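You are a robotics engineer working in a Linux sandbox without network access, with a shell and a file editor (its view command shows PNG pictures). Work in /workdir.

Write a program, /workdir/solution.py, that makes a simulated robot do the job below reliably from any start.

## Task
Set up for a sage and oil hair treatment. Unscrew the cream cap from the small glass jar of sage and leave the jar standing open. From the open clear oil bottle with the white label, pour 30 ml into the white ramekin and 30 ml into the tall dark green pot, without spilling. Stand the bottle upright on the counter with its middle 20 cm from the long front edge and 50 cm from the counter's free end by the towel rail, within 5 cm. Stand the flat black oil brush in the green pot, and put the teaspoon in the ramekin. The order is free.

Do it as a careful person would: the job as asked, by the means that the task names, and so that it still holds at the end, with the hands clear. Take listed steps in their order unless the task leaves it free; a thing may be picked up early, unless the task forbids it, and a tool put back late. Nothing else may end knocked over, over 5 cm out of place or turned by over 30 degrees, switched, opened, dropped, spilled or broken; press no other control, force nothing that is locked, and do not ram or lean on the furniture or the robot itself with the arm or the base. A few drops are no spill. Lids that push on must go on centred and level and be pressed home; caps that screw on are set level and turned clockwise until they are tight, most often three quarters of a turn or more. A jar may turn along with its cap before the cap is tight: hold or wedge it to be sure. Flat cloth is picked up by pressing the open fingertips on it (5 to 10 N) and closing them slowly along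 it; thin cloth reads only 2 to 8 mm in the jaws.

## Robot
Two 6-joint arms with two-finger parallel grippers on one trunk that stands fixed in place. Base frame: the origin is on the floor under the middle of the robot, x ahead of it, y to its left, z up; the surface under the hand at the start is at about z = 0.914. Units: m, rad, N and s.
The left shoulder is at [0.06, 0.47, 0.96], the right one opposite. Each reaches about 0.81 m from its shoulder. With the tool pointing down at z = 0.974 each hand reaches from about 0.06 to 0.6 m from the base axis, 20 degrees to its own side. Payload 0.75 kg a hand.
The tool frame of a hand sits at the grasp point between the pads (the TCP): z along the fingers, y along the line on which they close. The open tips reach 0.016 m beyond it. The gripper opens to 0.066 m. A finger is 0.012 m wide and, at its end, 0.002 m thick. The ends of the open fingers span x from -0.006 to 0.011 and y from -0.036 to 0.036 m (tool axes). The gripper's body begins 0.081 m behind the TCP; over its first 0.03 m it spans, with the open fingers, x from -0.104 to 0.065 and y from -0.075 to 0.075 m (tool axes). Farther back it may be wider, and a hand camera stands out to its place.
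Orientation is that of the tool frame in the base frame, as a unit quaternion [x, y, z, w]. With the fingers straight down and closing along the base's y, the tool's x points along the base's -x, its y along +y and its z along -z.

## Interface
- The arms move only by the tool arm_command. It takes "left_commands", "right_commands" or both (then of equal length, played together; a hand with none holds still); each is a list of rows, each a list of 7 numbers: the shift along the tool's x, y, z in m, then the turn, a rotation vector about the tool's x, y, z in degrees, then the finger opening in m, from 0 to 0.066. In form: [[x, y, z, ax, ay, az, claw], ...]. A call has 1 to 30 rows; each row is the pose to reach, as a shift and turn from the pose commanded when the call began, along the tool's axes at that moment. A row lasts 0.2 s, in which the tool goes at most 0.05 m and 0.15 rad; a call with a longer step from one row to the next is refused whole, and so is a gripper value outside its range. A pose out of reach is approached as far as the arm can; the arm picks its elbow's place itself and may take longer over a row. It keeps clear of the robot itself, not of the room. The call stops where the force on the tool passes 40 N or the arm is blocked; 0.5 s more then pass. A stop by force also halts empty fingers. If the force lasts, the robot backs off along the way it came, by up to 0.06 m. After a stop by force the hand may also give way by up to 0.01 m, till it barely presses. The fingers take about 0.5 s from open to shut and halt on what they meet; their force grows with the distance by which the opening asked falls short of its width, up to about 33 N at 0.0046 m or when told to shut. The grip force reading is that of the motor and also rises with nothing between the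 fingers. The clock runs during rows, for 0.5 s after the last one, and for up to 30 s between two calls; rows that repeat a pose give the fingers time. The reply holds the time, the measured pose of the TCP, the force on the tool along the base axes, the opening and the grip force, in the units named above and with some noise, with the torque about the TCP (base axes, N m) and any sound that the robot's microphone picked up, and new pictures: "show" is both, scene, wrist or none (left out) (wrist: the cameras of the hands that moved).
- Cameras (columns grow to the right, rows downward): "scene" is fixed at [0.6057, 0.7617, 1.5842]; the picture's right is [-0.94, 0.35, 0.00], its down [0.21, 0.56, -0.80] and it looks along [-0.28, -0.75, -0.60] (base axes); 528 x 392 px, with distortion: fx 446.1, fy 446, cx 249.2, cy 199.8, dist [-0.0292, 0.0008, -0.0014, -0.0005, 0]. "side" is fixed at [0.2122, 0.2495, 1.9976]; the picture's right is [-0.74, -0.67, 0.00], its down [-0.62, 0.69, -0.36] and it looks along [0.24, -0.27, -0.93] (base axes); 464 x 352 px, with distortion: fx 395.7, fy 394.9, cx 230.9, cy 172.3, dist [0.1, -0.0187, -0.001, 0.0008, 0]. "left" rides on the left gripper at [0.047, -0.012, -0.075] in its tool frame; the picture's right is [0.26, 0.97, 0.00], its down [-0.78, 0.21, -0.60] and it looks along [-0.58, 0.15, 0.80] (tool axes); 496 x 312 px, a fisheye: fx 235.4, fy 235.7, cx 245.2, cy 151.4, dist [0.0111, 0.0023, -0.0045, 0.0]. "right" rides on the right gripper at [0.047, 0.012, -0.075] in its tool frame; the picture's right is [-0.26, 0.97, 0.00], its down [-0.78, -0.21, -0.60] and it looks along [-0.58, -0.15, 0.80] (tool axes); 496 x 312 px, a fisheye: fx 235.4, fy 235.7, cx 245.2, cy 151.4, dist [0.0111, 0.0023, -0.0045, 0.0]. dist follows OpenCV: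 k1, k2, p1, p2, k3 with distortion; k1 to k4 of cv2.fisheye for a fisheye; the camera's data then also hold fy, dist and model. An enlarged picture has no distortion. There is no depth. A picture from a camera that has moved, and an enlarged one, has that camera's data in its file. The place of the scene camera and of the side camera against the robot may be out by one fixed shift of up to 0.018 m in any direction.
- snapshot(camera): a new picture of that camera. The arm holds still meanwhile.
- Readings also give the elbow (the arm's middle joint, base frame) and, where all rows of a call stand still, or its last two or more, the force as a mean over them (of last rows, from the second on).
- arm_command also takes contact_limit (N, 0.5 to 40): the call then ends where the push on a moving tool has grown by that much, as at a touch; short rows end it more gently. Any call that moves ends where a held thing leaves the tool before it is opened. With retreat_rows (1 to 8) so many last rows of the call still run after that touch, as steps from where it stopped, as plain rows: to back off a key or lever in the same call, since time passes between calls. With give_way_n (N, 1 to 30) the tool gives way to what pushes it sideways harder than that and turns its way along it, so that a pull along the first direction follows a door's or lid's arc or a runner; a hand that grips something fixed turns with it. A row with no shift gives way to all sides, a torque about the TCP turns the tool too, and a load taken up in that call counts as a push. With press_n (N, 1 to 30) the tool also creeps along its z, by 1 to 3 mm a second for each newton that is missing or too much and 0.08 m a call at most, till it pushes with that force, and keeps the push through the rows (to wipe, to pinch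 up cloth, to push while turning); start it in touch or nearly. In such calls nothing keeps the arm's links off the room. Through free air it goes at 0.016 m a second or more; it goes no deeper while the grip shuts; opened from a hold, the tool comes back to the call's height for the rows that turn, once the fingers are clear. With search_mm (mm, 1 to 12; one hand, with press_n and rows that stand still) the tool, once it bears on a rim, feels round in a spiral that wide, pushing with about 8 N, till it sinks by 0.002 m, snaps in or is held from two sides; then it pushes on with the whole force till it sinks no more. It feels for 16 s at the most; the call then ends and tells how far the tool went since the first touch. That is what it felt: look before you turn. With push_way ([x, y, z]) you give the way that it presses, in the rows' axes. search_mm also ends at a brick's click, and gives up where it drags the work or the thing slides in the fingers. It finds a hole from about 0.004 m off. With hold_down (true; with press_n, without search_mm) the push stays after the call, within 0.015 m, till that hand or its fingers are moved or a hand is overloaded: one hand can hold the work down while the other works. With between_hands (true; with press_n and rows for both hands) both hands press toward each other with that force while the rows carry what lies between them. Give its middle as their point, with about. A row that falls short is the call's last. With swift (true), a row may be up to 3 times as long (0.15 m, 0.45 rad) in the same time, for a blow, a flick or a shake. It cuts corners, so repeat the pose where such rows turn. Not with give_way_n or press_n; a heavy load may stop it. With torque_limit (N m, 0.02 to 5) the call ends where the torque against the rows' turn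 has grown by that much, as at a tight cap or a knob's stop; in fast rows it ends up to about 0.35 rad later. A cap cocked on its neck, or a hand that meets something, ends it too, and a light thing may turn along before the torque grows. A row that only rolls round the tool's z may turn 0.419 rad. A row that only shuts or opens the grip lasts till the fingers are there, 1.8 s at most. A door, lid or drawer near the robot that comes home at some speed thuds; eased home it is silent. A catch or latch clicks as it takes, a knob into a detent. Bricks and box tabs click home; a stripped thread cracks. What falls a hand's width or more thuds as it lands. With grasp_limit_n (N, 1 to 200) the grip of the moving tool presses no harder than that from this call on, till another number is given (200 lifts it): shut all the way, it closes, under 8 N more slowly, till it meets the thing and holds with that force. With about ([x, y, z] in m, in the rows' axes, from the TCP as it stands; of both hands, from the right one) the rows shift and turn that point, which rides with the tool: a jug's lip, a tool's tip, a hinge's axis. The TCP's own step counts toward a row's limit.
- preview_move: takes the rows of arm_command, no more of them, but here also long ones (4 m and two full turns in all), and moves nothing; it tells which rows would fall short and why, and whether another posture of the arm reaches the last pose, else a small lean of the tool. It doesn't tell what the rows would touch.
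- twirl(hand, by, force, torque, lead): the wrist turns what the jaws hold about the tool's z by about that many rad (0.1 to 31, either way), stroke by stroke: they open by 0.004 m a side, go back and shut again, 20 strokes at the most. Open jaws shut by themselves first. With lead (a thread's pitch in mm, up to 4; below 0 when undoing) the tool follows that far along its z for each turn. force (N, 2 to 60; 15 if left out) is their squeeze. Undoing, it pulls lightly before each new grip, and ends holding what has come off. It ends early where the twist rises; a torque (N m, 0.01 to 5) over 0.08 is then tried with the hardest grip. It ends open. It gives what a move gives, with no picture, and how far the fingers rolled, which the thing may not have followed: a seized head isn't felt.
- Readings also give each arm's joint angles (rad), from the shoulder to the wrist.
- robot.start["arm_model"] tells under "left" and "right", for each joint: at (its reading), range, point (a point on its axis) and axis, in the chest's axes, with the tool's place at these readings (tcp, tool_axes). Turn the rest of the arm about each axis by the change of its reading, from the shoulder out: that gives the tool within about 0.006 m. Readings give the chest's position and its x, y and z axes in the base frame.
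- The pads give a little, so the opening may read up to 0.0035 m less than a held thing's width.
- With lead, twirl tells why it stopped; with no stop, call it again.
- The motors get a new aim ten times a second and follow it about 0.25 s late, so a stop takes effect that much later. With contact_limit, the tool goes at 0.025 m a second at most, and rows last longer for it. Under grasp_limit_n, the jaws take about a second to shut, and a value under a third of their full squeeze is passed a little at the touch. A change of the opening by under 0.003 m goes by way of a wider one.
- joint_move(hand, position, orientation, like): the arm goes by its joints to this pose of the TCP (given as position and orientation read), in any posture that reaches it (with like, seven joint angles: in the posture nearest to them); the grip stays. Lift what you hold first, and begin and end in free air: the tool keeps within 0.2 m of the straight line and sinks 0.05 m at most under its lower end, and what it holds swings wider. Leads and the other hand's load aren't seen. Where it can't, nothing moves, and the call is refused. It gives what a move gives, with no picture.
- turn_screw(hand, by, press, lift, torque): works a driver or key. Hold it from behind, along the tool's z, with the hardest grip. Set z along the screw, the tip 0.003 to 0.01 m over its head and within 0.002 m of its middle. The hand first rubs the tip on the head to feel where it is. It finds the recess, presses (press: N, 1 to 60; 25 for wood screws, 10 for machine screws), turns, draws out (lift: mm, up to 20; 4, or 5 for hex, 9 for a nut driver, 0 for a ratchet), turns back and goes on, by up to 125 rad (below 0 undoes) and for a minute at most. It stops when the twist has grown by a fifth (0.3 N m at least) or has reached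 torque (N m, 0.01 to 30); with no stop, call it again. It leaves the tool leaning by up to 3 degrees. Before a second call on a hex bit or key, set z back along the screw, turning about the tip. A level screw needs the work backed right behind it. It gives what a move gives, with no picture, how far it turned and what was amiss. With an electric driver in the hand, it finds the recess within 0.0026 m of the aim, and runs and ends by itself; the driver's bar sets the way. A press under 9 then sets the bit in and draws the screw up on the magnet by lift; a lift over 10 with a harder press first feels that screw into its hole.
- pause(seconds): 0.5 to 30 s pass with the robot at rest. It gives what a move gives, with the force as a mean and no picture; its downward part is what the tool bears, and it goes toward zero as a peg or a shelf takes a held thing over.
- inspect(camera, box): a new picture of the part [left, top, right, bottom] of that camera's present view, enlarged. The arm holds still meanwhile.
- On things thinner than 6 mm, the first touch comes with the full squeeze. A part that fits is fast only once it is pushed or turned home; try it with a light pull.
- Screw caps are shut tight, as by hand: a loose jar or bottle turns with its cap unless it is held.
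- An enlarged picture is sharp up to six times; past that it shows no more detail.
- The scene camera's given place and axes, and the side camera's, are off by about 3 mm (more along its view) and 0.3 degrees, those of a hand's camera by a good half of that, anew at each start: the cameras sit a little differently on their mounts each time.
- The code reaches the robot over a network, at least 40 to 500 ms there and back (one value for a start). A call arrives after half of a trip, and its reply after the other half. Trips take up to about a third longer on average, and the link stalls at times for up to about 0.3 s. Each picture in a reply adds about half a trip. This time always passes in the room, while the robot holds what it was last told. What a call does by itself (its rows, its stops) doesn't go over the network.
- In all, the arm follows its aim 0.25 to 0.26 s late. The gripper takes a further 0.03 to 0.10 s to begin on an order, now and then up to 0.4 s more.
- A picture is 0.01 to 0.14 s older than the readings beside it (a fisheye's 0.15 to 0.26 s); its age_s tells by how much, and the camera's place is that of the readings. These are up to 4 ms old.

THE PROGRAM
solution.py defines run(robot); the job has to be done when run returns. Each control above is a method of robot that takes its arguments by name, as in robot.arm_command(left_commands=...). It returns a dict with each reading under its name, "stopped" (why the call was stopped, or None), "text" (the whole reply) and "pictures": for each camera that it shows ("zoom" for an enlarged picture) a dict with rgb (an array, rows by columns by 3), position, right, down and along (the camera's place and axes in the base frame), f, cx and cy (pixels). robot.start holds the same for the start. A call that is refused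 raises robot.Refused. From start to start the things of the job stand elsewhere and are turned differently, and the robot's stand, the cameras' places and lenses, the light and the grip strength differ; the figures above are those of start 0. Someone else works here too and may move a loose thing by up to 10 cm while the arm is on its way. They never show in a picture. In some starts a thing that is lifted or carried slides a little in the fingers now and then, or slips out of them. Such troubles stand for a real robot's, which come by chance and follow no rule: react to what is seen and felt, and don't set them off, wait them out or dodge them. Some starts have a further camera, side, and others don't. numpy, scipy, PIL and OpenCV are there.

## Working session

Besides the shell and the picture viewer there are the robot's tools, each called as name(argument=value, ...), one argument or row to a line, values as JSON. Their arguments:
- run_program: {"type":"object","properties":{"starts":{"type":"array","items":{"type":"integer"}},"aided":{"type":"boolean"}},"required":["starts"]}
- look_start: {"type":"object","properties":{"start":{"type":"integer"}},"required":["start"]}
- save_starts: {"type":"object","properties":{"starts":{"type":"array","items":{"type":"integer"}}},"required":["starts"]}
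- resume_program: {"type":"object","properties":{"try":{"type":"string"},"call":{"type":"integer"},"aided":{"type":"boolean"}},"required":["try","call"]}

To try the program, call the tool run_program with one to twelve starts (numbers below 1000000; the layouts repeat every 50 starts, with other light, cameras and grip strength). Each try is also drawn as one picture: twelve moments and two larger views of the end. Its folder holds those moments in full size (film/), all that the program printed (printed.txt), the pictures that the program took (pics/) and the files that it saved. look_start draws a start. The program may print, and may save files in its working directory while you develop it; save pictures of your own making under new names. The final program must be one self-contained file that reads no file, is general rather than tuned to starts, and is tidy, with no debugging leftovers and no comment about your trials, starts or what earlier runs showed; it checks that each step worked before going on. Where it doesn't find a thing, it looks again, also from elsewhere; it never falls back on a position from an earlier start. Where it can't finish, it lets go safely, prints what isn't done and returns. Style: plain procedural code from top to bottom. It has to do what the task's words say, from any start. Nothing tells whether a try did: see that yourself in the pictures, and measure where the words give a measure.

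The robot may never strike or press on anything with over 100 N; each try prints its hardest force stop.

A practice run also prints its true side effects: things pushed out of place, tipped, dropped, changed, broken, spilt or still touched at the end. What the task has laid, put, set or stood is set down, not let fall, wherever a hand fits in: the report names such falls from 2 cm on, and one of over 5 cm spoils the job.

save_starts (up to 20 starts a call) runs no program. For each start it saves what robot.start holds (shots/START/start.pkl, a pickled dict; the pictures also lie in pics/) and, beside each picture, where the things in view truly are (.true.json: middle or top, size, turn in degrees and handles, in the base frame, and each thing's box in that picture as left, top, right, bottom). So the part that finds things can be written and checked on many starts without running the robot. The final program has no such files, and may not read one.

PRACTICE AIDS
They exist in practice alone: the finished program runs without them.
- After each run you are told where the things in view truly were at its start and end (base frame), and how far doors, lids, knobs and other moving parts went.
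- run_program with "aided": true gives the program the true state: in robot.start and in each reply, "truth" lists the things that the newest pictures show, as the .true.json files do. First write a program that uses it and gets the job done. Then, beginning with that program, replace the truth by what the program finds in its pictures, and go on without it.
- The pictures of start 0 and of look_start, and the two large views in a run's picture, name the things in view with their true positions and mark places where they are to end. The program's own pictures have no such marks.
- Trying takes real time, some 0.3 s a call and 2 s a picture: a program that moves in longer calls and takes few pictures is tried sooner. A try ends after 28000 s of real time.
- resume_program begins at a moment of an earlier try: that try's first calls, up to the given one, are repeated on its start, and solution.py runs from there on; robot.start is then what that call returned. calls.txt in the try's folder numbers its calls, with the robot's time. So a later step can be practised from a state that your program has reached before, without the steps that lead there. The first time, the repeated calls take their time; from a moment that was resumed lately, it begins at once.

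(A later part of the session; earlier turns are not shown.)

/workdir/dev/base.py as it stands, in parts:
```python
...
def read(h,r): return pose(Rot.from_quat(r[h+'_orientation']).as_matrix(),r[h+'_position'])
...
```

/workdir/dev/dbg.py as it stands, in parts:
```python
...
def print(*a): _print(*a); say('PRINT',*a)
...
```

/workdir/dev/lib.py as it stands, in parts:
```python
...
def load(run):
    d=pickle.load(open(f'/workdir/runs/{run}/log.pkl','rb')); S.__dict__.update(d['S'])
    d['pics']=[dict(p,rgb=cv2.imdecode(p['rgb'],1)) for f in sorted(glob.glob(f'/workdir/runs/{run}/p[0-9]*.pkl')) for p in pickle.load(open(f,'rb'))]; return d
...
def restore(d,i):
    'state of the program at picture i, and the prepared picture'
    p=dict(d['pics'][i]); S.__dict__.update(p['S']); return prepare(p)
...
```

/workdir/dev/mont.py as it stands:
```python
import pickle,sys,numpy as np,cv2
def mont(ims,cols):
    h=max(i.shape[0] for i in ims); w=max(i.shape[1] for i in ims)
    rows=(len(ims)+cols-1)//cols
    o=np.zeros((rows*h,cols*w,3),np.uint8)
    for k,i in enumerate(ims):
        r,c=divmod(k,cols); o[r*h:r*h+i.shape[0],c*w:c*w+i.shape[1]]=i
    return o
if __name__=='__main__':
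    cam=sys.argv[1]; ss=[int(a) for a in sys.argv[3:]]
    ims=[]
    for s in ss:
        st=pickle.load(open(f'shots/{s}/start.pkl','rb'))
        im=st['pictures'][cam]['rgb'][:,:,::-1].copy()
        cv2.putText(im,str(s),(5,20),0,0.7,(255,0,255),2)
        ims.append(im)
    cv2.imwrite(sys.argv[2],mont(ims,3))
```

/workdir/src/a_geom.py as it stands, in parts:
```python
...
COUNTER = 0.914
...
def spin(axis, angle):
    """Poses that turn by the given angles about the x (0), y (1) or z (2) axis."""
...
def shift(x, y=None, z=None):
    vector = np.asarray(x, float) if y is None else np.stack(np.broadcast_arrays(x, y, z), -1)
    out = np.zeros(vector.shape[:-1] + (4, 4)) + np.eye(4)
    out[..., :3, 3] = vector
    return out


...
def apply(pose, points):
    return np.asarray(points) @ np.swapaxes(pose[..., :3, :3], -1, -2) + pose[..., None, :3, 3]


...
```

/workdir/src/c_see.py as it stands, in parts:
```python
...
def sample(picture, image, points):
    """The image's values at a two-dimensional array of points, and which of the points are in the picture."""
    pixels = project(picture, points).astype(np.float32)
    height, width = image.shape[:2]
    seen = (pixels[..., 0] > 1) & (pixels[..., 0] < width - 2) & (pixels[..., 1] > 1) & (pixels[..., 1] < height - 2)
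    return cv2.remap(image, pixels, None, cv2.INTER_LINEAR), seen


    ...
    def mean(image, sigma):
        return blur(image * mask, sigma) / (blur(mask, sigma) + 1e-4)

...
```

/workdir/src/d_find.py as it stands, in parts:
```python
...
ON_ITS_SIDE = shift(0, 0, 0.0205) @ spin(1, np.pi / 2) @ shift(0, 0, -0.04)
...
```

```bash
cd /workdir && sed -n 300,570p src/g_task.py; cat dev/mk.sh dev/resume.py dev/dbg.py
```

```text
        if side is None or mouth_miss(hand, name, side) > 0.008:
            tilt = tilt_for(missing) if S.oil else rad(86)
            _, q = reach(hand, lambda: pour_options(hand, name, S.held[hand][1], tilt), look)
            side, (upright, level) = np.sign(q[-1, 5] - q[2, 5]), tool_pose(hand, q[1:3])
            gauge(hand, upright, *((S.oil - (35 if S.filling else 6), S.oil + 6) if S.oil else (95, 145)))
        else:
            pour_some(hand, name, 0.6 * (missing + 1), side, upright)
        if S.poured[name] > PORTION - SHORTFALL:
            return
        glide(hand, level, tolerance=0.002)
        look()
    raise GiveUp("the oil does not run as it should")


def bottle_goal():
    return np.array([S.edge + 0.2, S.end - 0.5, COUNTER])


def near_goal(goal, turns):
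    """Poses of a thing at and round its goal, turned by these angles, and their costs."""
    x, y, turn = combos(np.arange(-2, 3) * 0.0125, np.arange(-2, 3) * 0.0125, turns)
    off = np.hypot(x, y)
    return (shift(x, y, 0) @ goal @ spin(2, turn))[off < 0.03], (off[off < 0.03] / 0.012) ** 2


def stand_bottle():
    targets, cost = near_goal(shift(bottle_goal()), CIRCLE)
    for _ in range(3):
        if "bottle" in S.place:
            check_place("bottle")
            if norm(S.place["bottle"][:3, 3] - bottle_goal()) < 0.037:
                return
        hand = next(iter(S.held), "right")
        if hand == "left" and (rate_put(hand, S.held[hand], targets)[0] + cost).min() > 5:
            hand = "right"
        fetch(hand, "bottle")
        put_down(hand, lambda: (targets, cost))
        park(hand)
    raise GiveUp("the bottle does not stay at its place")


# ---------------------------------------------------------------- the spoon and the brush

def spoon_targets():
    """The bowl on the ramekin's floor near the far wall and the handle just over the rim, with each pose's cost."""
    yaw, roll = combos(np.arange(18) * np.pi / 9, rad([0, -20, 20, -38, 38, -55, 55]))
    bowl = shift(S.place["ramekin"][:3, 3]) @ spin(2, yaw) @ shift(0.008, 0, 0.024)
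    return bowl @ spin(1, rad(30)) @ spin(0, roll) @ shift(-0.046, 0, -0.009), 2.5 * roll ** 2


def brush_targets():
    """The bristles on the pot's floor and the handle leaning toward the rim, with each pose's cost."""
    yaw, lean = combos(np.arange(24) * np.pi / 12, [1, -1])
    foot = shift(S.place["pot"][:3, 3]) @ spin(2, yaw) @ shift(0.007 * lean, 0, 0.012)
    return foot @ spin(1, np.pi / 2 - lean * rad(11)) @ shift(-0.1, 0, -0.004), 0.3 * (lean < 0)


def put_costs(hand, name, targets, rise=0.03, into=None):
    """The function that gives, for poses of the thing in the tool frame, the cost of putting it on the best target."""
    poses, extra = targets
    touch = ("counter", into, name)
    return lambda grips: (np.array([(rate_put(hand, (name, grip), poses, rise, touch)[0] + extra).min() for grip in grips])
                          + (name == "brush") * sight_cost(grips))


def enters_pot(hand, pose):
    """Tells whether the brush's bristles are seen over the pot's opening, and again inside it after a first dip."""
    for dip in (0.0, 0.035):
        glide(hand, shift(0, 0, -dip) @ pose, step=0.006, tolerance=0.003)
        seen = see_bristles(hand, hand_picture(hand))
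        end = apply(tool_pose(hand) @ S.held[hand][1], [(BRUSH_END, 0, 0.005)])[0]
        if not seen or norm((end - S.place["pot"][:3, 3])[:2]) > 0.016 + 0.2 * dip:
            glide(hand, pose, tolerance=0.005)
            return False
    return True


def put_into(hand, vessel, targets, rise):
    for _ in range(3):
        target = hover(hand, targets, rise, vessel)
        if vessel != "pot" or enters_pot(hand, shift(0, 0, rise) @ target):
            break
    else:
        raise GiveUp("the brush does not find the pot's opening")
    glide(hand, shift(0, 0, 0.012) @ target, rounds=3)
    glide(hand, target, step=0.004, rounds=0)
    pressed = tool_pose(hand)[2, 3] - target[2, 3] - 0.003
    if pressed > 0.002:
        glide(hand, shift(0, 0, pressed) @ tool_pose(hand), rounds=0)
    release(hand)


def stow(name, vessel, targets, rise):
    """Puts the spoon in the ramekin or the brush in the pot. If it is nowhere on the counter, it may be in there."""
    need(vessel)
    if name not in S.stowed and (name in S.place or search(name)):
        suits = {hand: put_costs(hand, name, targets(), rise, vessel) for hand in HANDS}
        hand = min(HANDS, key=lambda hand: min(pick_cost(hand, name, S.place[name], suits[hand]),
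                                               5 + suits[hand](inv(GRASPS[name][0])).min()))
        fetch(hand, name, suits[hand])
        put_into(hand, vessel, targets, rise)
        S.stowed.add(name)
        park(hand)
    pictures = close_ups(S.place[vessel])
    track(vessel, pictures)
    pose, clearness = leaning_in(name, vessel, pictures)
    if clearness < LEANING_CLEAR[name] + 0.18:
        pictures += look_down_on(S.place[vessel])
        pose, clearness = leaning_in(name, vessel, pictures)
        fallen = find(name, pictures, S.place[vessel], CLEAR[name] + 0.15)
        if fallen is not None:
            S.place[name] = fallen
            S.stowed.discard(name)
        if fallen is not None or clearness < LEANING_CLEAR[name]:
            raise GiveUp(f"the {name} is not seen in the {vessel}")
    S.place[name] = pose
    S.stowed.add(name)


# ---------------------------------------------------------------- the jar

JAR_HOLDS = shift(0, 0, 0.04) @ aim(np.arange(72) * np.pi / 36, 0) @ shift(0, 0, 0.004)
CAP_GRASPS = shift(0, 0, 0.101) @ aim(CIRCLE, np.pi / 2)
CAP_WAY_IN = shift(0, 0, np.array([-0.04, 0.0]))


def rate_workplace(poses):
    """The cost of holding the jar level from beyond the counter's edge with the left hand, and of turning its cap."""
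    return (rate_grasps("left", "jar", poses, JAR_HOLDS)[0].min(-1)
            + rate_grasps("right", "jar", poses, CAP_GRASPS, CAP_WAY_IN)[0].min(-1))


def unscrew():
    """The right hand turns the cap stroke by stroke and tries to lift it, until it comes and the jar stays."""
    def rise():
        return tool_pose("right")[2, 3] - tool_pose("left")[2, 3]

    seat, hold = (S.place["jar"] @ CAP_GRASPS[0])[:3, 3], tool_pose("left")
    for _ in range(4):
        fingers("right", OPEN)
        roll_to("right", HIGHEST[5] - rad(7), 40)
        back = -tool_pose("right")[:2, 0]
        glide("right", shift(seat) @ aim(np.arctan2(back[1], back[0]), np.pi / 2), step=0.004, rounds=3)
        if fingers("right", 0) < WIDTH["cap"] - 0.008:
            raise GiveUp("the fingers missed the cap")
        roll_to("right", LOWEST[5] + rad(7), 30)
        before = rise()
        glide("right", shift(0, 0, 0.025) @ tool_pose("right"), step=0.002, rounds=0)
        if rise() - before > 0.016 and S.reply["right_finger_gap"] > WIDTH["cap"] - 0.008:
            glide("left", hold, step=0.003, tolerance=0.003, rounds=1)
            return
    raise GiveUp("the cap does not come off")


def take_cap_off():
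    """The right hand stands the jar at the front edge, the left holds it there and the right unscrews the cap."""
    def options():
        x, y = combos(S.edge + np.array([0.036, 0.046]), np.arange(-0.26, 0.12, 0.02))
        spots = np.stack([x, y, np.full(len(x), COUNTER)], -1)
        return standing_on(spots), np.repeat(rate_workplace(shift(spots)) - 60 * (x - x[0]), len(CIRCLE))

    need("jar")
    if not S.loosened and rate_workplace(S.place["jar"]) > 8:
        pick("right", "jar")
        put_down("right", options)
    grasp("left", "jar", JAR_HOLDS)
    grasp("right", "jar", CAP_GRASPS, way_in=CAP_WAY_IN)
    S.loosened = True
    unscrew()
    S.opened = True
    S.held["right"] = ("cap", inv(CAP_GRASPS[0]) @ shift(0, 0, JAR_TOP - CAP_HEIGHT))
    S.place["open jar"] = S.place.pop("jar")
    glide("right", shift(0, 0, 0.015) @ tool_pose("right"), step=0.004, rounds=0)
    let_go("left", OPEN)
    park("left")
    set_aside("right")
    park("right")


def open_jar():
    """Takes the cap off, unless it lies on the counter or the jar is seen without it."""
    if S.opened and "cap" not in S.place:
        need("open jar")
        if refit("jar", close_ups(S.place["open jar"]), S.place["open jar"])[1] > CLEAR["jar"] + 0.2:
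            S.opened, S.place["jar"] = False, S.place.pop("open jar")
    if not S.opened:
        take_cap_off()
    if "cap" in S.place:
        check_place("cap")


def return_jar():
    """Stands the open jar where it stood, turned as it was."""
    if not S.opened:
        raise GiveUp("its cap is still on")
    for _ in range(3):
        need("open jar")
        check_place("open jar")
        if "jar" not in S.origin or norm(S.place["open jar"][:3, 3] - S.origin["jar"][:3, 3]) < 0.035:
            return
        targets = near_goal(S.origin["jar"], rad([0, -10, 10]))
        pick("right", "open jar", put_costs("right", "open jar", targets))
        put_down("right", lambda: targets)
        park("right")
    raise GiveUp("the jar does not stay at its place")


# ---------------------------------------------------------------- the job

def recover():
    """Sets down what the hands hold and draws them back."""
    for hand in HANDS[::-1]:
        for first in (True, False, False):
            try:
                if hand in S.held:
                    if first:
                        lift(hand)
                    set_aside(hand)
                elif tool_pose(hand)[2, 3] < COUNTER + 0.12:
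                    let_go(hand, min(OPEN, S.reply[hand + "_finger_gap"] + 0.025))
                park(hand)
                break
            except S.troubles as reason:
                print(f"The {hand} hand cannot be drawn back: {reason}.")


def attempt(text, step, *arguments, tries=5):
    """Tries a step a few times. Tells whether it worked."""
    for _ in range(tries):
        try:
            step(*arguments)
            return True
        except S.troubles as reason:
            print(f"While trying to {text}: {reason}.")
            recover()
    return False


def run(robot):
    vars(S).update(robot=robot, reply=robot.start, troubles=(GiveUp, robot.Refused, ValueError, LookupError, cv2.error),
                   command={}, pull={}, claw={hand: OPEN for hand in HANDS}, map_placed=False,
                   error={hand: np.zeros(9) for hand in HANDS}, sightings={hand: [] for hand in HANDS},
                   place={}, held={}, lost={}, origin={}, stowed=set(), loosened=False, opened=False,
                   label_known=False, oil=None, filling=None, tilt_error=0.0, poured=dict.fromkeys(VESSELS, 0.0))
    for hand in HANDS:
        restart_command(hand)
        S.pull[hand] *= 0
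    if not attempt("survey the counter", survey):
        print("Not done: the whole job.")
        return
    for name in THINGS:
        attempt(f"find the {name}", need, name, tries=1)
    vessels = sorted(VESSELS, key=lambda name: S.place[name][1, 3] if name in S.place else 1)
    steps = [(f"pour 30 ml into the {name}", pour, name) for name in vessels] + [
        ("stand the bottle at its place", stand_bottle),
        ("put the teaspoon in the ramekin", stow, "spoon", "ramekin", spoon_targets, 0.05),
        ("unscrew the jar's cap", open_jar),
        ("put the jar back", return_jar),
        ("stand the brush in the pot", stow, "brush", "pot", brush_targets, 0.105)]
    for step in steps:
        attempt(*step)
    # A step that is done only checks its result, so this round is the final look.
    undone = [step[0] for step in steps if not attempt(*step, tries=2)]
    recover()
    print("Not done: " + "; ".join(undone) + "." if undone else "All done.")
#!/bin/bash
# mk.sh [extra dev file]: debug build;  mk.sh final: the plain program
cd /workdir
if [ "$1" = final ]; then cat src/[a-y]_*.py > solution.py; else cat src/[a-y]_*.py dev/dbg.py ${1:+dev/$1.py} > solution.py; fi
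python3 -m py_compile solution.py; python3 -m pyflakes solution.py 2>/dev/null | head; date
RESUME=('019_start282',34,36); SKIP=('into the pot','teaspoon','unscrew','jar back','brush')
def survey():
    import glob
    run,i,ck=RESUME; d=pickle.load(open(f'/workdir/runs/{run}/log.pkl','rb'))
    p=pickle.load(open(f'/workdir/runs/{run}/p{i//25:02d}.pkl','rb'))[i%25]
    vars(S).update({k:v for k,v in p['S'].items() if k!='reply'}); TRUTH.update(p['truth'])
    S.fixed={c:prepare(dict(q)) for c,q in d['S']['fixed'].items()}
    S.map={c:(*v,map_grid(c)) for c,v in d['map'].items()}; S.sightings=d['ckpt'][ck]['sightings']
    if S.reply.get('stopped'): restart_command('right')
    try: check_grip('right')
    except GiveUp as e: print(e); recover()
def NO_SIDE(robot): return False


# ======== debugging layer (not part of the final program)
import pickle, time as _time, sys as _sys, copy as _copy, os as _os
LOG=[]; TXT=[]; PICS=[]; TRUTH={}; CKPT={}
TN={'jar':'sage jar','open jar':'sage jar','bottle':'coconut oil bottle','ramekin':'oil dish','pot':'brush pot','brush':'oil brush','spoon':'teaspoon','cap':'spice jar lid'}
def say(*a):
    TXT.append(f"[{len(LOG)} p{len(PICS)-1} t{S.reply['clock']:.0f}] "+' '.join(np.array2string(x,precision=4,suppress_small=True,max_line_width=200) if isinstance(x,np.ndarray) else (f'{x:.3g}' if isinstance(x,(float,np.floating)) else str(x)) for x in a))
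_print=print
def print(*a): _print(*a); say('PRINT',*a)
_call=call
def call(control,**arguments):
    t0=_time.time(); r=_call(control,**arguments)
    LOG.append(dict(control=control,args=arguments,r={k:v for k,v in r.items() if k!='pictures'},wall=_time.time()-t0))
    if control not in('snapshot','inspect'):
        ex=[l for l in r['text'].split('\n') if l.strip() and not l.startswith(('left_','right_','chest','clock','stops so far')) and 'allow' not in l]
        if ex: say('REPLY',control,' | '.join(ex)[:400])
    if r.get('truth'): TRUTH.update({t['name']:t for t in r['truth']})
    return r
def state(): return _copy.deepcopy({k:v for k,v in vars(S).items() if k not in('robot','map','fixed','sightings','reply','troubles')})
def bare(p): return {k:v for k,v in p.items() if k not in('colours','plain','even','free')}
def keep(p):
    if p is not None:
        p['n']=len(LOG); p['i']=len(PICS); p['S']=dict(state(),reply={k:v for k,v in S.reply.items() if k not in('pictures','truth','text','arm_model')}); p['truth']=dict(TRUTH)
        f=_sys._getframe(2); p['why']=[]
        while f and f.f_code.co_name!='run': p['why'].append(f.f_code.co_name); f=f.f_back
        PICS.append(p)
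        if len(PICS)>24:
            PICS[-24]=bare(PICS[-24])
    return p
_hp=hand_picture; _reg=register; _fp=fixed_picture
def hand_picture(hand): return keep(_hp(hand))
def fixed_picture(camera,points=None): return keep(_fp(camera,points))
def register(picture,search=False):
    a=picture['pose']; m=_reg(picture,search); j=untwist(inv(a)@picture['pose'])
    say('  reg',picture.get('camera'),round(m[0],2),int(m[1]),(j[:3]*1000).round(1),np.degrees(j[3:]).round(1)); return m
def off(name,pose):
    t=TRUTH.get(TN[name])
    if not t: return ''
    c=apply(pose,[[0,0,{'brush':.004,'spoon':.007,'jar':.047}.get(name,HEIGHT.get(name,0)/2)]])[0]
    return f"true{((c-t['centre'])*1000).round().astype(int).tolist()} yaw{np.degrees(wrap(np.arctan2(pose[1,0],pose[0,0])-rad(t['yaw']))):.0f} tilt{np.degrees(np.arccos(np.clip(pose[2,2],-1,1))):.0f}/{t.get('tilt')}"
def wrapped(name,after):
    f=globals()[name]
    def g(*a,**k):
        before=state(); r=f(*a,**k); after(before,r,*a,**k); return r
    globals()[name]=g
def delta(a,b): j=untwist(inv(a)@b); return f"d{(j[:3]*1000).round(1).tolist()} r{np.degrees(j[3:]).round(1).tolist()}"
_fit=fit
def fit(name,views,*a,**k):
    r=_fit(name,views,*a,**k)
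    if _sys._getframe(3).f_code.co_name not in('look_over','g') or _sys._getframe(1).f_code.co_name!='refit': say('   fit',name,[p.get('i') for p,_ in views][:3],r[1],r[2],delta(np.eye(4),r[0]))
    return r
wrapped('look_at',lambda b,r,name,hand: say('look_at',name,hand,delta(b['place'][name],S.place[name]),off(name,S.place[name])))
wrapped('look_in_hand',lambda b,r,hand: say('in_hand',hand,S.held[hand][0],delta(b['held'][hand][1],S.held[hand][1]),'gap',S.reply[hand+'_finger_gap'],off(S.held[hand][0],tool_pose(hand)@S.held[hand][1])))
wrapped('look_over',lambda b,r: [say('look_over MOVED',n,delta(b['place'][n],S.place[n]),off(n,S.place[n])) for n in S.place if n in b['place'] and not np.allclose(b['place'][n],S.place[n])])
wrapped('search',lambda b,r,n: say('SEARCH',n,r and off(n,S.place[n])))
wrapped('survey',lambda b,r: say('survey',list(S.fixed),S.edge,S.end,(np.array([S.edge+.135,S.end-.78])-TRUTH['counter front']['top'][:2]).round(3) if TRUTH else '',[n+' '+off(n,p) for n,p in S.place.items()],[np.degrees(S.error[h][:6]).round(1) for h in HANDS]))
wrapped('oil_level',lambda b,r,p,pose,low,high: say('LEVEL',r,low,high,'window',np.degrees(window_angle(inv(p['pose']@inv(p['mount']))@pose))))
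wrapped('tip',lambda b,r,hand,amount,side: say('TIP',hand,amount,f'{np.degrees(tilt_for(amount)):.2f} {np.degrees(r[0]):.2f}',r[1],'miss',mouth_miss(hand,S.filling,side)*1e3,np.degrees(joints(hand)).round(1)))
wrapped('pour_some',lambda b,r,hand,name,amount,side,u: say('POURED',name,f"want {amount:.1f} got {b['oil']-S.oil:.1f} sum {S.poured[name]:.1f} left {S.oil:.1f} e {np.degrees(S.tilt_error):.2f}"))
wrapped('fingers',lambda b,r,hand,claw: say('fingers',hand,claw,r,'z',tool_pose(hand)[2,3]-COUNTER,'F',np.array(S.reply[hand+'_contact_force'])))
wrapped('glide',lambda b,r,hand,pose,**k: say(' glide',hand,r,((tool_pose(hand)[:3,3]-pose[:3,3])*1000).round(1)) if k.get('rounds') in (0,1,4) else None)
wrapped('reach',lambda b,r,hand,*a: say('reach',hand,np.degrees(r[1][[0,-1]]).round().astype(int).tolist()))
wrapped('check_place',lambda b,r,name,*a: say('check_place',name,delta(b['place'][name],S.place[name]),off(name,S.place[name])))
wrapped('roll_to',lambda b,r,hand,a,*k: say(' roll',hand,np.degrees([a,joints(hand)[5]]).round(1),[(tool_pose(h)[:3,3]*1e3).round().astype(int).tolist() for h in HANDS],S.reply[hand+'_finger_gap']) if _sys._getframe(2).f_code.co_name=='unscrew' else None)
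wrapped('fit_label',lambda b,r,p,pose,e: say('   fit label',r[1],r[2]*1e3,delta(pose,r[0])))
wrapped('see_bristles',lambda b,r,hand,p: say('BRISTLES',r,delta(b['held'][hand][1],S.held[hand][1]),off('brush',tool_pose(hand)@S.held[hand][1]),'end',((apply(tool_pose(hand)@S.held[hand][1],[(.1,0,.005)])[0]-S.place['pot'][:3,3])*1e3).round()))
wrapped('leaning_in',lambda b,r,name,v,p: say('LEAN',name,r[1],len(p)))
_attempt=attempt
def attempt(text,step,*a,**kw):
    import traceback
    if not text.startswith('find'): say('=====',text); CKPT[len(LOG)]=dict(state(),sightings=_copy.deepcopy(S.sightings),text=text)
    if any(k in text for k in SKIP): return False
    def logged(*a):
        try: step(*a)
        except GiveUp: raise
        except Exception: TXT.append(traceback.format_exc()); raise
    try: return _attempt(text,logged,*a,**kw)
    except Exception:
        TXT.append(traceback.format_exc()); _print(traceback.format_exc()[-500:])
        try: recover()
        except Exception: TXT.append(traceback.format_exc())
    finally: open('trace.txt','w').write('\n'.join(TXT)+'\n')
_run=run
def run(robot):
    import traceback
    TRUTH.update({t['name']:t for t in robot.start.get('truth',[])})
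    if NO_SIDE(robot): robot.start['pictures'].pop('side',None)
    t0=_time.time()
    try: _run(robot)
    except Exception:
        TXT.append(traceback.format_exc()); _print(traceback.format_exc()[-600:])
    TXT.append(f'real {_time.time()-t0:.0f} cpu {_time.process_time():.0f} poured {S.poured}')
    def packed(p): p=bare(p); p['rgb']=cv2.imencode('.png',p['rgb'])[1]; return p
    for k in range(0,len(PICS),25): pickle.dump([packed(p) for p in PICS[k:k+25]],open(f'p{k//25:02d}.pkl','wb'))
    pickle.dump(dict(start=robot.start,log=LOG,ckpt=CKPT,S=dict(state(),sightings=S.sightings,fixed={c:bare(p) for c,p in S.fixed.items()}),map={c:v[:2] for c,v in getattr(S,'map',{}).items()}),open('log.pkl','wb'))
    open('trace.txt','w').write('\n'.join(TXT)+'\n')
SKIP=()
def NO_SIDE(robot): return int(abs(robot.start['pictures']['scene']['position'][0])*1e4)%3==0
```

```bash
cd /workdir && ls runs/024_start398 runs/024_start398/film | head -50; cat runs/024_start398/printed.txt; cat dev/judge.py; cat /tmp/s4.py
```

```text
runs/024_start398:
calls.txt
film
film.png
log.pkl
p00.pkl
p01.pkl
p02.pkl
p03.pkl
p04.pkl
p05.pkl
p06.pkl
p07.pkl
p08.pkl
p09.pkl
pics
printed.txt
solution.py
trace.txt

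runs/024_start398/film:
00_0s.png
01_77s.png
02_119s.png
03_217s.png
04_384s.png
05_477s.png
06_587s.png
07_650s.png
08_709s.png
09_802s.png
10_805s.png
11_829s.png
While trying to put the jar back: the open jar slipped out of the fingers.
While trying to put the jar back: the open jar is no longer where it was.
While trying to put the jar back: the open jar is no longer where it was.
While trying to put the jar back: the open jar is no longer where it was.
While trying to put the jar back: the open jar is no longer where it was.
While trying to put the jar back: the open jar is no longer where it was.
While trying to put the jar back: the open jar is no longer where it was.
Not done: put the jar back.
# judge.py prefix : end state of aided runs from the logged truth, with the notable trace lines
exec(open('/workdir/dev/lib.py').read())
import re
for run in sorted(glob.glob(f'/workdir/runs/{sys.argv[1]}*')):
    if not os.path.exists(run+'/log.pkl'): print(run,'no log'); continue
    d=pickle.load(open(run+'/log.pkl','rb')); T={t['name']:t for t in d['start'].get('truth',[])}; T0=dict(T)
    for l in d['log']: T.update({t['name']:t for t in l['r'].get('truth') or []})
    c=lambda k,T=T: np.array(T[TN[k]]['centre']); e=T['counter front']['top']
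    F=max(norm(l['r'][h+'_contact_force']) for l in d['log'] for h in HANDS if 'left_position' in l['r'])
    print(run[14:],'bottle %.0f tilt %s | brush %.0f z%.3f | spoon %.0f z%.3f | cap z%.3f | jar %.0f | F %.0f |'%(norm(c('bottle')[:2]-[e[0]+.065,e[1]+.28])*1e3,T[TN['bottle']].get('tilt'),norm((c('brush')-c('pot'))[:2])*1e3,c('brush')[2],norm((c('spoon')-c('ramekin'))[:2])*1e3,c('spoon')[2],c('cap')[2],norm(c('jar')-c('jar',T0))*1e3,F),{k:round(float(v),1) for k,v in d['S']['poured'].items()},'side' in d['S']['fixed'])
    for l in open(run+'/trace.txt'):
        if re.search(r'PRINT (?!All done)|SEARCH|MOVED|LEVEL None|BRISTLES False|Traceback|REPLY',l): print('     ',l.strip()[:170])
exec(open('/workdir/dev/lib.py').read())
d=load('024_start398'); ims=[]
for group in ((141,142,143,144),(151,152,153),(151,152),(143,),(144,)):
    P=[restore(d,i) for i in group]; S.place.pop('open jar',None); near=S.lost['open jar']
    print(group)
    for pose,score in candidates('open jar',P,near): print('  up',score,refit('open jar',P,pose)[1:])
    for pose,score in candidates('fallen jar',P,near):
        for yaw in (0,np.pi):
            f,q,sh=refit('open jar',P,pose@spin(2,yaw)@ON_ITS_SIDE); print('  lie %.2f q %.2f'%(score,q),sh,apply(f,[(0,0,.047)])[0],f[:3,2].round(2))
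            if q>.6 and len(group)==3:
                for p in P:
                    pts=np.stack(np.broadcast_arrays(0,np.array([-.01,0,.01])[:,None],np.arange(-.024,.11,.004)[None]),-1)
                    v=sample(p,p['even'],apply(f,pts.reshape(-1,3)).reshape(3,-1,3))[0].mean(0)
                    print('    ',p['camera'],(v[:,2]/v[:,0]*100).round().astype(int)[np.r_[0:7,23:34]],(v[:,0]*100).round().astype(int)[np.r_[0:7,23:34]])
```

```bash
cd /workdir && cat dev/lib.py dev/pics.py dev/ed.py; python3 dev/pics.py 024_start398 3 141 142 143 144 151 152 153 2>&1 | tail -3; grep -n "p14[0-9]\|p15[0-4]" runs/024_start398/trace.txt | cut -c1-200 | head -60
```

```text
# offline access to the library and to logged runs
import sys,pickle,json,os,glob,numpy as np,cv2
sys.path.insert(0,'/workdir/dev')
from mont import mont
for f in sorted(glob.glob('/workdir/src/[a-y]_*.py')): exec(compile(open(f).read(),f,'exec'))
def load(run):
    d=pickle.load(open(f'/workdir/runs/{run}/log.pkl','rb')); S.__dict__.update(d['S'])
    d['pics']=[dict(p,rgb=cv2.imdecode(p['rgb'],1)) for f in sorted(glob.glob(f'/workdir/runs/{run}/p[0-9]*.pkl')) for p in pickle.load(open(f,'rb'))]; return d
def show(ims,cols,name='a',scale=1):
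    m=mont([np.ascontiguousarray(np.clip(i,0,255).astype(np.uint8)[...,::-1]) if i.ndim==3 else cv2.cvtColor(np.clip(i,0,255).astype(np.uint8),cv2.COLOR_GRAY2BGR) for i in ims],cols)
    if scale!=1: m=cv2.resize(m,None,fx=scale,fy=scale,interpolation=cv2.INTER_AREA)
    cv2.imwrite(f'/workdir/v/{name}.png',m)
def draw(im,pic,pts,col=(255,0,255),k=1):
    for u in project(pic,np.asarray(pts)).reshape(-1,2):
        if np.isfinite(u).all() and abs(u).max()<5000: cv2.circle(im,tuple(int(v) for v in np.round(((u+.5)*k-.5)*16)),8,col,-1,cv2.LINE_AA,4)
np.set_printoptions(precision=4,suppress=True,linewidth=170)
TN={'jar':'sage jar','bottle':'coconut oil bottle','ramekin':'oil dish','pot':'brush pot','brush':'oil brush','spoon':'teaspoon','cap':'spice jar lid'}
SHOTS=sorted(int(n) for n in os.listdir('/workdir/shots'))
def shot(n):
    st=pickle.load(open(f'/workdir/shots/{n}/start.pkl','rb')); T={}; B={}
    for c in ('side','scene'):
        th=json.load(open(f'/workdir/shots/{n}/pics/000_{c}.true.json'))['things']; T.update({t['name']:t for t in th}); B[c]={t['name']:t['box'] for t in th if 'box' in t}
    P={c:dict(p,camera=c,pose=camera_pose(p)) for c,p in st['pictures'].items()}
    return st,T,B,P
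def ring(r,z,n=24):
    a=np.arange(n)*2*np.pi/n; return np.c_[r*np.cos(a),r*np.sin(a),np.full(n,z)]
def fix_shift(T,B,P):
    'moves the fixed cameras so that the true boxes fit'
    for c in B:
        def res(x):
            out=[]
            for k in ('jar','bottle','ramekin','pot','cap'):
                if TN[k] in B[c]:
                    t=T[TN[k]]; sx,sy,sz=np.array(t['size'])/2
                    pts=apply(shift(t['centre'])@spin(2,rad(t['yaw'])),np.array(combos([-sx,sx],[-sy,sy],[-sz,sz])).T)
                    u=project(dict(P[c],pose=shift(x)@P[c]['pose']),pts); b=np.array(B[c][TN[k]])
                    out+=list((u.min(0)+u.max(0))/2-(b[:2]+b[2:])/2)
            return np.r_[out,x/.01]
        x=least_squares(res,np.zeros(3),x_scale=.01,loss='soft_l1').x; P[c]['pose']=shift(x)@P[c]['pose']
def layouts():
    f='/workdir/dev/layouts.pkl'
    if not os.path.exists(f):
        L=[]
        for n in range(50):
            st,T,B,P=shot(n); e=T['counter front']['top']
            L.append(dict(edge=e[0]-.135,end=e[1]+.78,place={k:np.r_[T[TN[k]]['centre'][:2],rad(T[TN[k]]['yaw'])] for k in TN if k!='cap'}))
        pickle.dump(L,open(f,'wb'))
    return pickle.load(open(f,'rb'))
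def restore(d,i):
    'state of the program at picture i, and the prepared picture'
    p=dict(d['pics'][i]); S.__dict__.update(p['S']); return prepare(p)
def lean_of(d,i,hand):
    'S.held after picture i (from the next picture)'
    return d['pics'][i+1]['S']['held'][hand][1]
# pics.py run cols i...
exec(open('/workdir/dev/lib.py').read())
d=load(sys.argv[1]); ims=[]
for i in map(int,sys.argv[3:]):
    p=restore(d,i); im=p['rgb'].copy()
    nxt=d['pics'][min(i+1,len(d['pics'])-1)]['S']['held']
    for h,(n,g) in S.held.items():
        for gg,col in((g,(255,0,255)),(nxt[h][1],(0,255,255))) if h in nxt else ((g,(255,0,255)),):
            pose=tool_pose(h)@gg; eye=apply(inv(pose),[p['pose'][:3,3]])[0]
            draw(im,p,apply(pose,(label_edges if n=='bottle' else outline)(n,eye)[0]),col)
    ims.append(cv2.resize(im,(496,int(496*im.shape[0]/im.shape[1]))))
show(ims,int(sys.argv[2]))
def sub(f,a,b,n=1):
    f='/workdir/'+f; s=open(f).read(); assert s.count(a)>=1,(f,a); assert n==0 or s.count(a)==n,(f,a,s.count(a)); open(f,'w').write(s.replace(a,b))
def swap(f,name,new):
    'replaces the top-level function'
    import re
    f='/workdir/'+f; s=open(f).read(); m=re.search(r'^def '+name+r'\(.*?(?=^\S|\Z)',s,re.S|re.M); 
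    m=re.search(r'^def '+name+r'\([^\n]*\n(?:(?:[ \t][^\n]*)?\n)*',s,re.M); assert m,name
    tail='\n\n' if m.end()<len(s) else ''
    open(f,'w').write(s[:m.start()]+(new.strip('\n')+'\n'+tail if new.strip() else '')+s[m.end():])
346:[471 p140 t678] REPLY arm_command stopped in row 11 (right hand): the held thing left the tool; the commanded pose is now the measured one
347:[471 p140 t678] PRINT While trying to put the jar back: the open jar slipped out of the fingers.
348:[476 p144 t682]    fit open jar [141, 142, 143] 0.429 1 d[2.3, -5.2, 0.0] r[0.0, 0.0, 0.0]
349:[476 p144 t682]    fit open jar [141, 142, 143] 0.494 1 d[-2.4, -0.9, 0.0] r[0.0, 0.0, 0.0]
350:[476 p144 t682]    fit open jar [141, 142, 143] 0.543 0.907 d[4.2, 14.3, 0.0] r[0.0, 0.0, 0.0]
351:[476 p144 t682] SEARCH open jar true[1, -22, 26] yaw2 tilt0/90
352:[478 p146 t682]    fit open jar [145, 146] 0.46 1 d[-0.0, -0.1, 0.0] r[0.0, 0.0, 0.0]
353:[478 p146 t682]    fit open jar [145, 146] 0.355 1 d[2.4, -4.5, 0.0] r[0.0, 0.0, 0.0]
354:[478 p146 t682]    fit open jar [145, 146] 0.441 1 d[-3.4, -4.6, 0.0] r[0.0, 0.0, 0.0]
355:[478 p146 t682]    fit open jar [145, 146] 0.493 0.907 d[4.4, 13.8, 0.0] r[0.0, 0.0, 0.0]
356:[478 p146 t682] check_place open jar d[0.0, 0.0, 0.0] r[0.0, 0.0, 0.0] true[1, -22, 26] yaw2 tilt0/90
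357:[482 p150 t682]    fit cap [149, 150] 0.966 1 d[0.5, 0.2, 0.0] r[0.0, 0.0, 0.0]
358:[482 p150 t682] look_over MOVED cap d[-28.4, 86.2, 0.0] r[0.0, 0.0, -0.0] true[0, 0, 0] yaw-66 tilt0/0
359:[485 p150 t691]   reg right 0.87 552 [1.3 1.5 0.1] [-0.  0.  0.]
360:[487 p153 t691]    fit open jar [152, 153, 151] 0.324 1 d[-0.2, -2.2, 0.0] r[0.0, 0.0, 0.0]
361:[487 p153 t691]    fit open jar [152, 153, 151] 0.16 1 d[-4.0, 3.6, 0.0] r[0.0, 0.0, 0.0]
362:[487 p153 t691]    fit open jar [152, 153, 151] 0.261 1 d[-3.4, 1.7, 0.0] r[0.0, 0.0, 0.0]
363:[487 p153 t691]    fit open jar [152, 153, 151] 0.263 1 d[-1.0, -5.6, 0.0] r[0.0, 0.0, 0.0]
364:[487 p153 t691] PRINT While trying to put the jar back: the open jar is no longer where it was.
```

View /workdir/v/a.png

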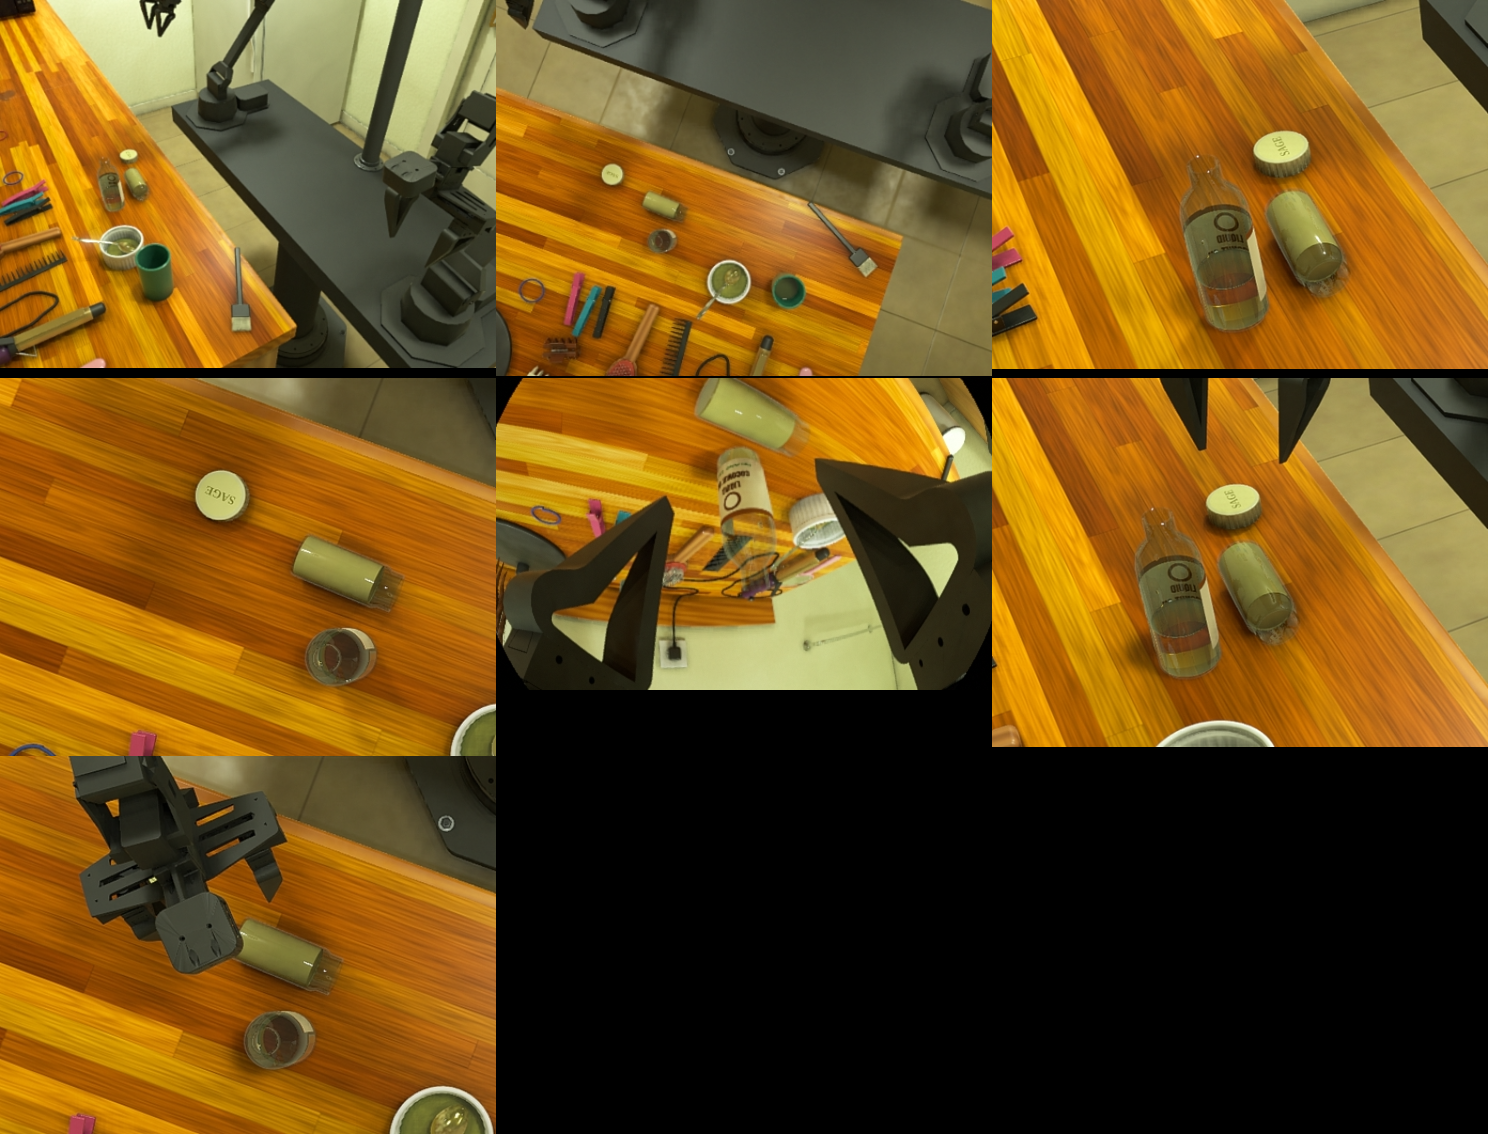

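```bash
cd /workdir && python3 /tmp/s4.py
```

```text
(141, 142, 143, 144)
  up 0.5212581 (np.float64(0.429434294566383), np.float64(1.0))
  up 0.50798213 (np.float64(0.49442844669606284), np.float64(1.0))
  up 0.48210627 (np.float64(0.5427633677566573), np.float64(0.9069767441860465))
  lie 0.78 q 0.65 1.0 [ 0.4716 -0.1277  0.9345] [0.05 1.   0.  ]
  lie 0.78 q 0.75 1.0 [ 0.4699 -0.1567  0.9345] [-0.06 -1.    0.  ]
  lie 0.69 q 0.39 1.0 [ 0.4419 -0.2688  0.9345] [0.13 0.99 0.  ]
  lie 0.69 q 0.39 1.0 [ 0.4434 -0.2628  0.9345] [-0.12 -0.99  0.  ]
  lie 0.61 q 0.67 1.0 [ 0.4713 -0.1378  0.9345] [0.06 1.   0.  ]
  lie 0.61 q 0.76 1.0 [ 0.47   -0.1573  0.9345] [-0.05 -1.    0.  ]
(151, 152, 153)
  up 0.34805858 (np.float64(0.16005609612465935), np.float64(1.0))
  up 0.3126505 (np.float64(0.2613852781172711), np.float64(1.0))
  up 0.27870956 (np.float64(0.2634183495391586), np.float64(1.0))
  lie 0.74 q 0.57 1.0 [ 0.4715 -0.1337  0.9345] [0.05 1.   0.  ]
  lie 0.74 q 0.56 1.0 [ 0.4708 -0.1507  0.9345] [-0.03 -1.    0.  ]
  lie 0.70 q 0.51 1.0 [ 0.471  -0.1385  0.9345] [0.04 1.   0.  ]
  lie 0.70 q 0.59 1.0 [ 0.4698 -0.1596  0.9345] [-0.07 -1.    0.  ]
  lie 0.54 q 0.51 1.0 [ 0.4713 -0.1152  0.9345] [-0.  1.  0.]
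  lie 0.54 q 0.39 1.0 [ 0.4684 -0.1172  0.9345] [-0.1  -0.99  0.  ]
(151, 152)
  up 0.4488847 (np.float64(0.180987542391898), np.float64(1.0))
  up 0.39903575 (np.float64(0.19757176005175617), np.float64(1.0))
  up 0.32932246 (np.float64(0.2604963085193118), np.float64(1.0))
  lie 0.72 q 0.57 1.0 [ 0.4669 -0.1335  0.9345] [0.01 1.   0.  ]
  lie 0.72 q 0.55 1.0 [ 0.4704 -0.1542  0.9345] [-0.05 -1.    0.  ]
  lie 0.70 q 0.47 1.0 [ 0.4707 -0.1481  0.9345] [0.07 1.   0.  ]
  lie 0.70 q 0.57 1.0 [ 0.4697 -0.1601  0.9345] [-0.08 -1.    0.  ]
  lie 0.58 q 0.46 1.0 [ 0.4688 -0.1155  0.9345] [0.1 1.  0. ]
  lie 0.58 q 0.39 1.0 [ 0.4683 -0.1176  0.9345] [-0.1  -0.99  0.  ]
(143,)
  up 0.6169412 (np.float64(0.30943143367767334), np.float64(0.9069767441860465))
  up 0.48010328 (np.float64(0.2451097220182419), np.float64(1.0))
  up 0.466214 (np.float64(0.41211253404617315), np.float64(1.0))
  lie 0.81 q 0.29 1.0 [ 0.4508 -0.248   0.9345] [0.28 0.96 0.  ]
  lie 0.81 q 0.27 1.0 [ 0.442  -0.259   0.9345] [-0.21 -0.98  0.  ]
  lie 0.76 q 0.53 1.0 [ 0.472  -0.1154  0.9345] [0.03 1.   0.  ]
  lie 0.76 q 0.48 1.0 [ 0.4719 -0.1281  0.9345] [-0.02 -1.    0.  ]
  lie 0.56 q 0.57 1.0 [ 0.4719 -0.1278  0.9345] [0.06 1.   0.  ]
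  lie 0.56 q 0.65 1.0 [ 0.4698 -0.1558  0.9345] [-0.09 -1.    0.  ]
(144,)
  up 0.7990142 (np.float64(0.7517176270484924), np.float64(1.0))
  up 0.6120951 (np.float64(0.49345141649246216), np.float64(1.0))
  up 0.60665697 (np.float64(0.7809889316558837), np.float64(0.7083333333333334))
  lie 0.80 q 0.58 1.0 [ 0.4713 -0.1373  0.9345] [-0. -1.  0.]
  lie 0.80 q 0.77 1.0 [ 0.471  -0.1373  0.9345] [0.04 1.   0.  ]
  lie 0.69 q 0.82 1.0 [ 0.4702 -0.1581  0.9345] [-0.04 -1.    0.  ]
  lie 0.69 q 0.78 1.0 [ 0.471  -0.1376  0.9345] [0.04 1.   0.  ]
  lie 0.60 q 0.22 1.0 [ 0.4434 -0.2534  0.9345] [-0.1   0.99  0.  ]
  lie 0.60 q 0.45 1.0 [ 0.4424 -0.2624  0.9345] [ 0.04 -1.    0.  ]
```

```bash
cd /workdir && cat > /tmp/s5.py <<'E'
exec(open('/workdir/dev/lib.py').read())
d=load('024_start398'); ims=[]
print(d['pics'][150]['truth']['sage jar'])
for i in (141,142,143,144,145,146,151,152,153,160,170,180):
    p=restore(d,i)
    t=p['truth']['sage jar']
    f=shift(*t['centre'][:2],COUNTER)@spin(2,np.arctan2(1,.05))@shift(-.007,0,0)@ON_ITS_SIDE
    z=np.arange(-.024,.11,.004)
    pts=np.stack(np.broadcast_arrays(0,np.array([-.01,0,.01])[:,None],z[None]),-1)
    v=sample(p,p['even'],apply(f,pts.reshape(-1,3)).reshape(3,-1,3))[0].mean(0)
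    k=np.r_[0:8,23:34]
    if i==141: print((z[k]*1000).round())
    print(i,p['camera'],(v[:,2]/(v[:,0]+1e-3)*100).round().astype(int)[k],(v[:,0]*100).round().astype(int)[k])
E
python3 /tmp/s5.py
```

```text
{'name': 'sage jar', 'centre': [0.469, -0.136, 0.935], 'size': [0.041, 0.041, 0.094], 'yaw': -2.0, 'tilt': 90, 'foot_top_z': [0.912, 0.957]}
[-24. -20. -16. -12.  -8.  -4.   0.   4.  68.  72.  76.  80.  84.  88.  92.  96. 100. 104. 108.]
141 scene [17 32 42 48 50 50 50 50 42 42 41 37 36 35 33 31 30 27 19] [81 85 88 88 88 87 87 86 52 52 49 47 47 49 52 58 64 70 74]
142 side [ 4  4  4  4  6 23 46 48 52 39 30 28 25 21 14  8  5  3  3] [ 98  97  94  90  84  82  96  94  88  59  53  58  61  64  73  88  99 104 107]
143 scene [ 9 23 44 51 51 50 50 50 37 42 43 34 38 37 36 35 26 27 23] [84 82 83 84 85 85 85 84 49 51 50 46 46 43 47 47 56 64 70]
144 side [ 3  3  3  4  4 12 49 49 50 37 34 28 31 24 17  6  2  2  2] [101  99  95  91  85  68  91  91  86  50  47  52  58  60  65  81  96 101 105]
145 scene [ 9 24 44 51 51 50 50 50 38 43 43 34 37 37 36 36 27 28 24] [85 82 83 84 85 85 84 84 49 51 50 46 45 43 47 47 57 65 71]
146 side [ 3  3  4  4  4 12 49 49 49 36 35 28 32 24 18  5  2  2  2] [102  99  95  92  85  68  91  90  86  49  48  51  57  60  66  81  96 102 105]
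151 right [ 1  1  2  1  3 50 56 47 47 47 46 45 37 19 17 15 12  7  3] [ 67  67  64  56  74  76  75  83  89  89  90  90  91  91  95  98  99 104 109]
152 scene [ 9 24 43 52 52 50 51 50 36 43 43 34 38 38 39 38 28 29 26] [87 84 82 81 81 80 78 77 49 51 50 46 45 43 44 45 54 63 69]
153 side [82 81 75 71 50 44 54 49 49 38 35 29 33 25 18  5  2  2  2] [44 42 40 41 59 49 54 71 72 47 48 51 57 59 63 76 87 91 94]
160 scene [18 32 43 48 50 50 50 50 41 42 41 38 36 35 34 32 30 27 19] [81 85 88 88 88 87 87 87 52 52 50 47 46 48 52 58 64 70 74]
170 side [ 3  3  4  4  5 13 49 48 49 36 35 28 32 24 17  5  2  2  2] [102  99  95  93  86  69  91  90  86  49  49  51  57  61  66  81  96 102 105]
180 scene [ 9 24 43 51 51 50 50 50 37 41 43 35 38 37 37 36 26 28 25] [84 82 83 84 86 85 85 84 49 50 50 47 45 43 47 48 56 64 70]
```

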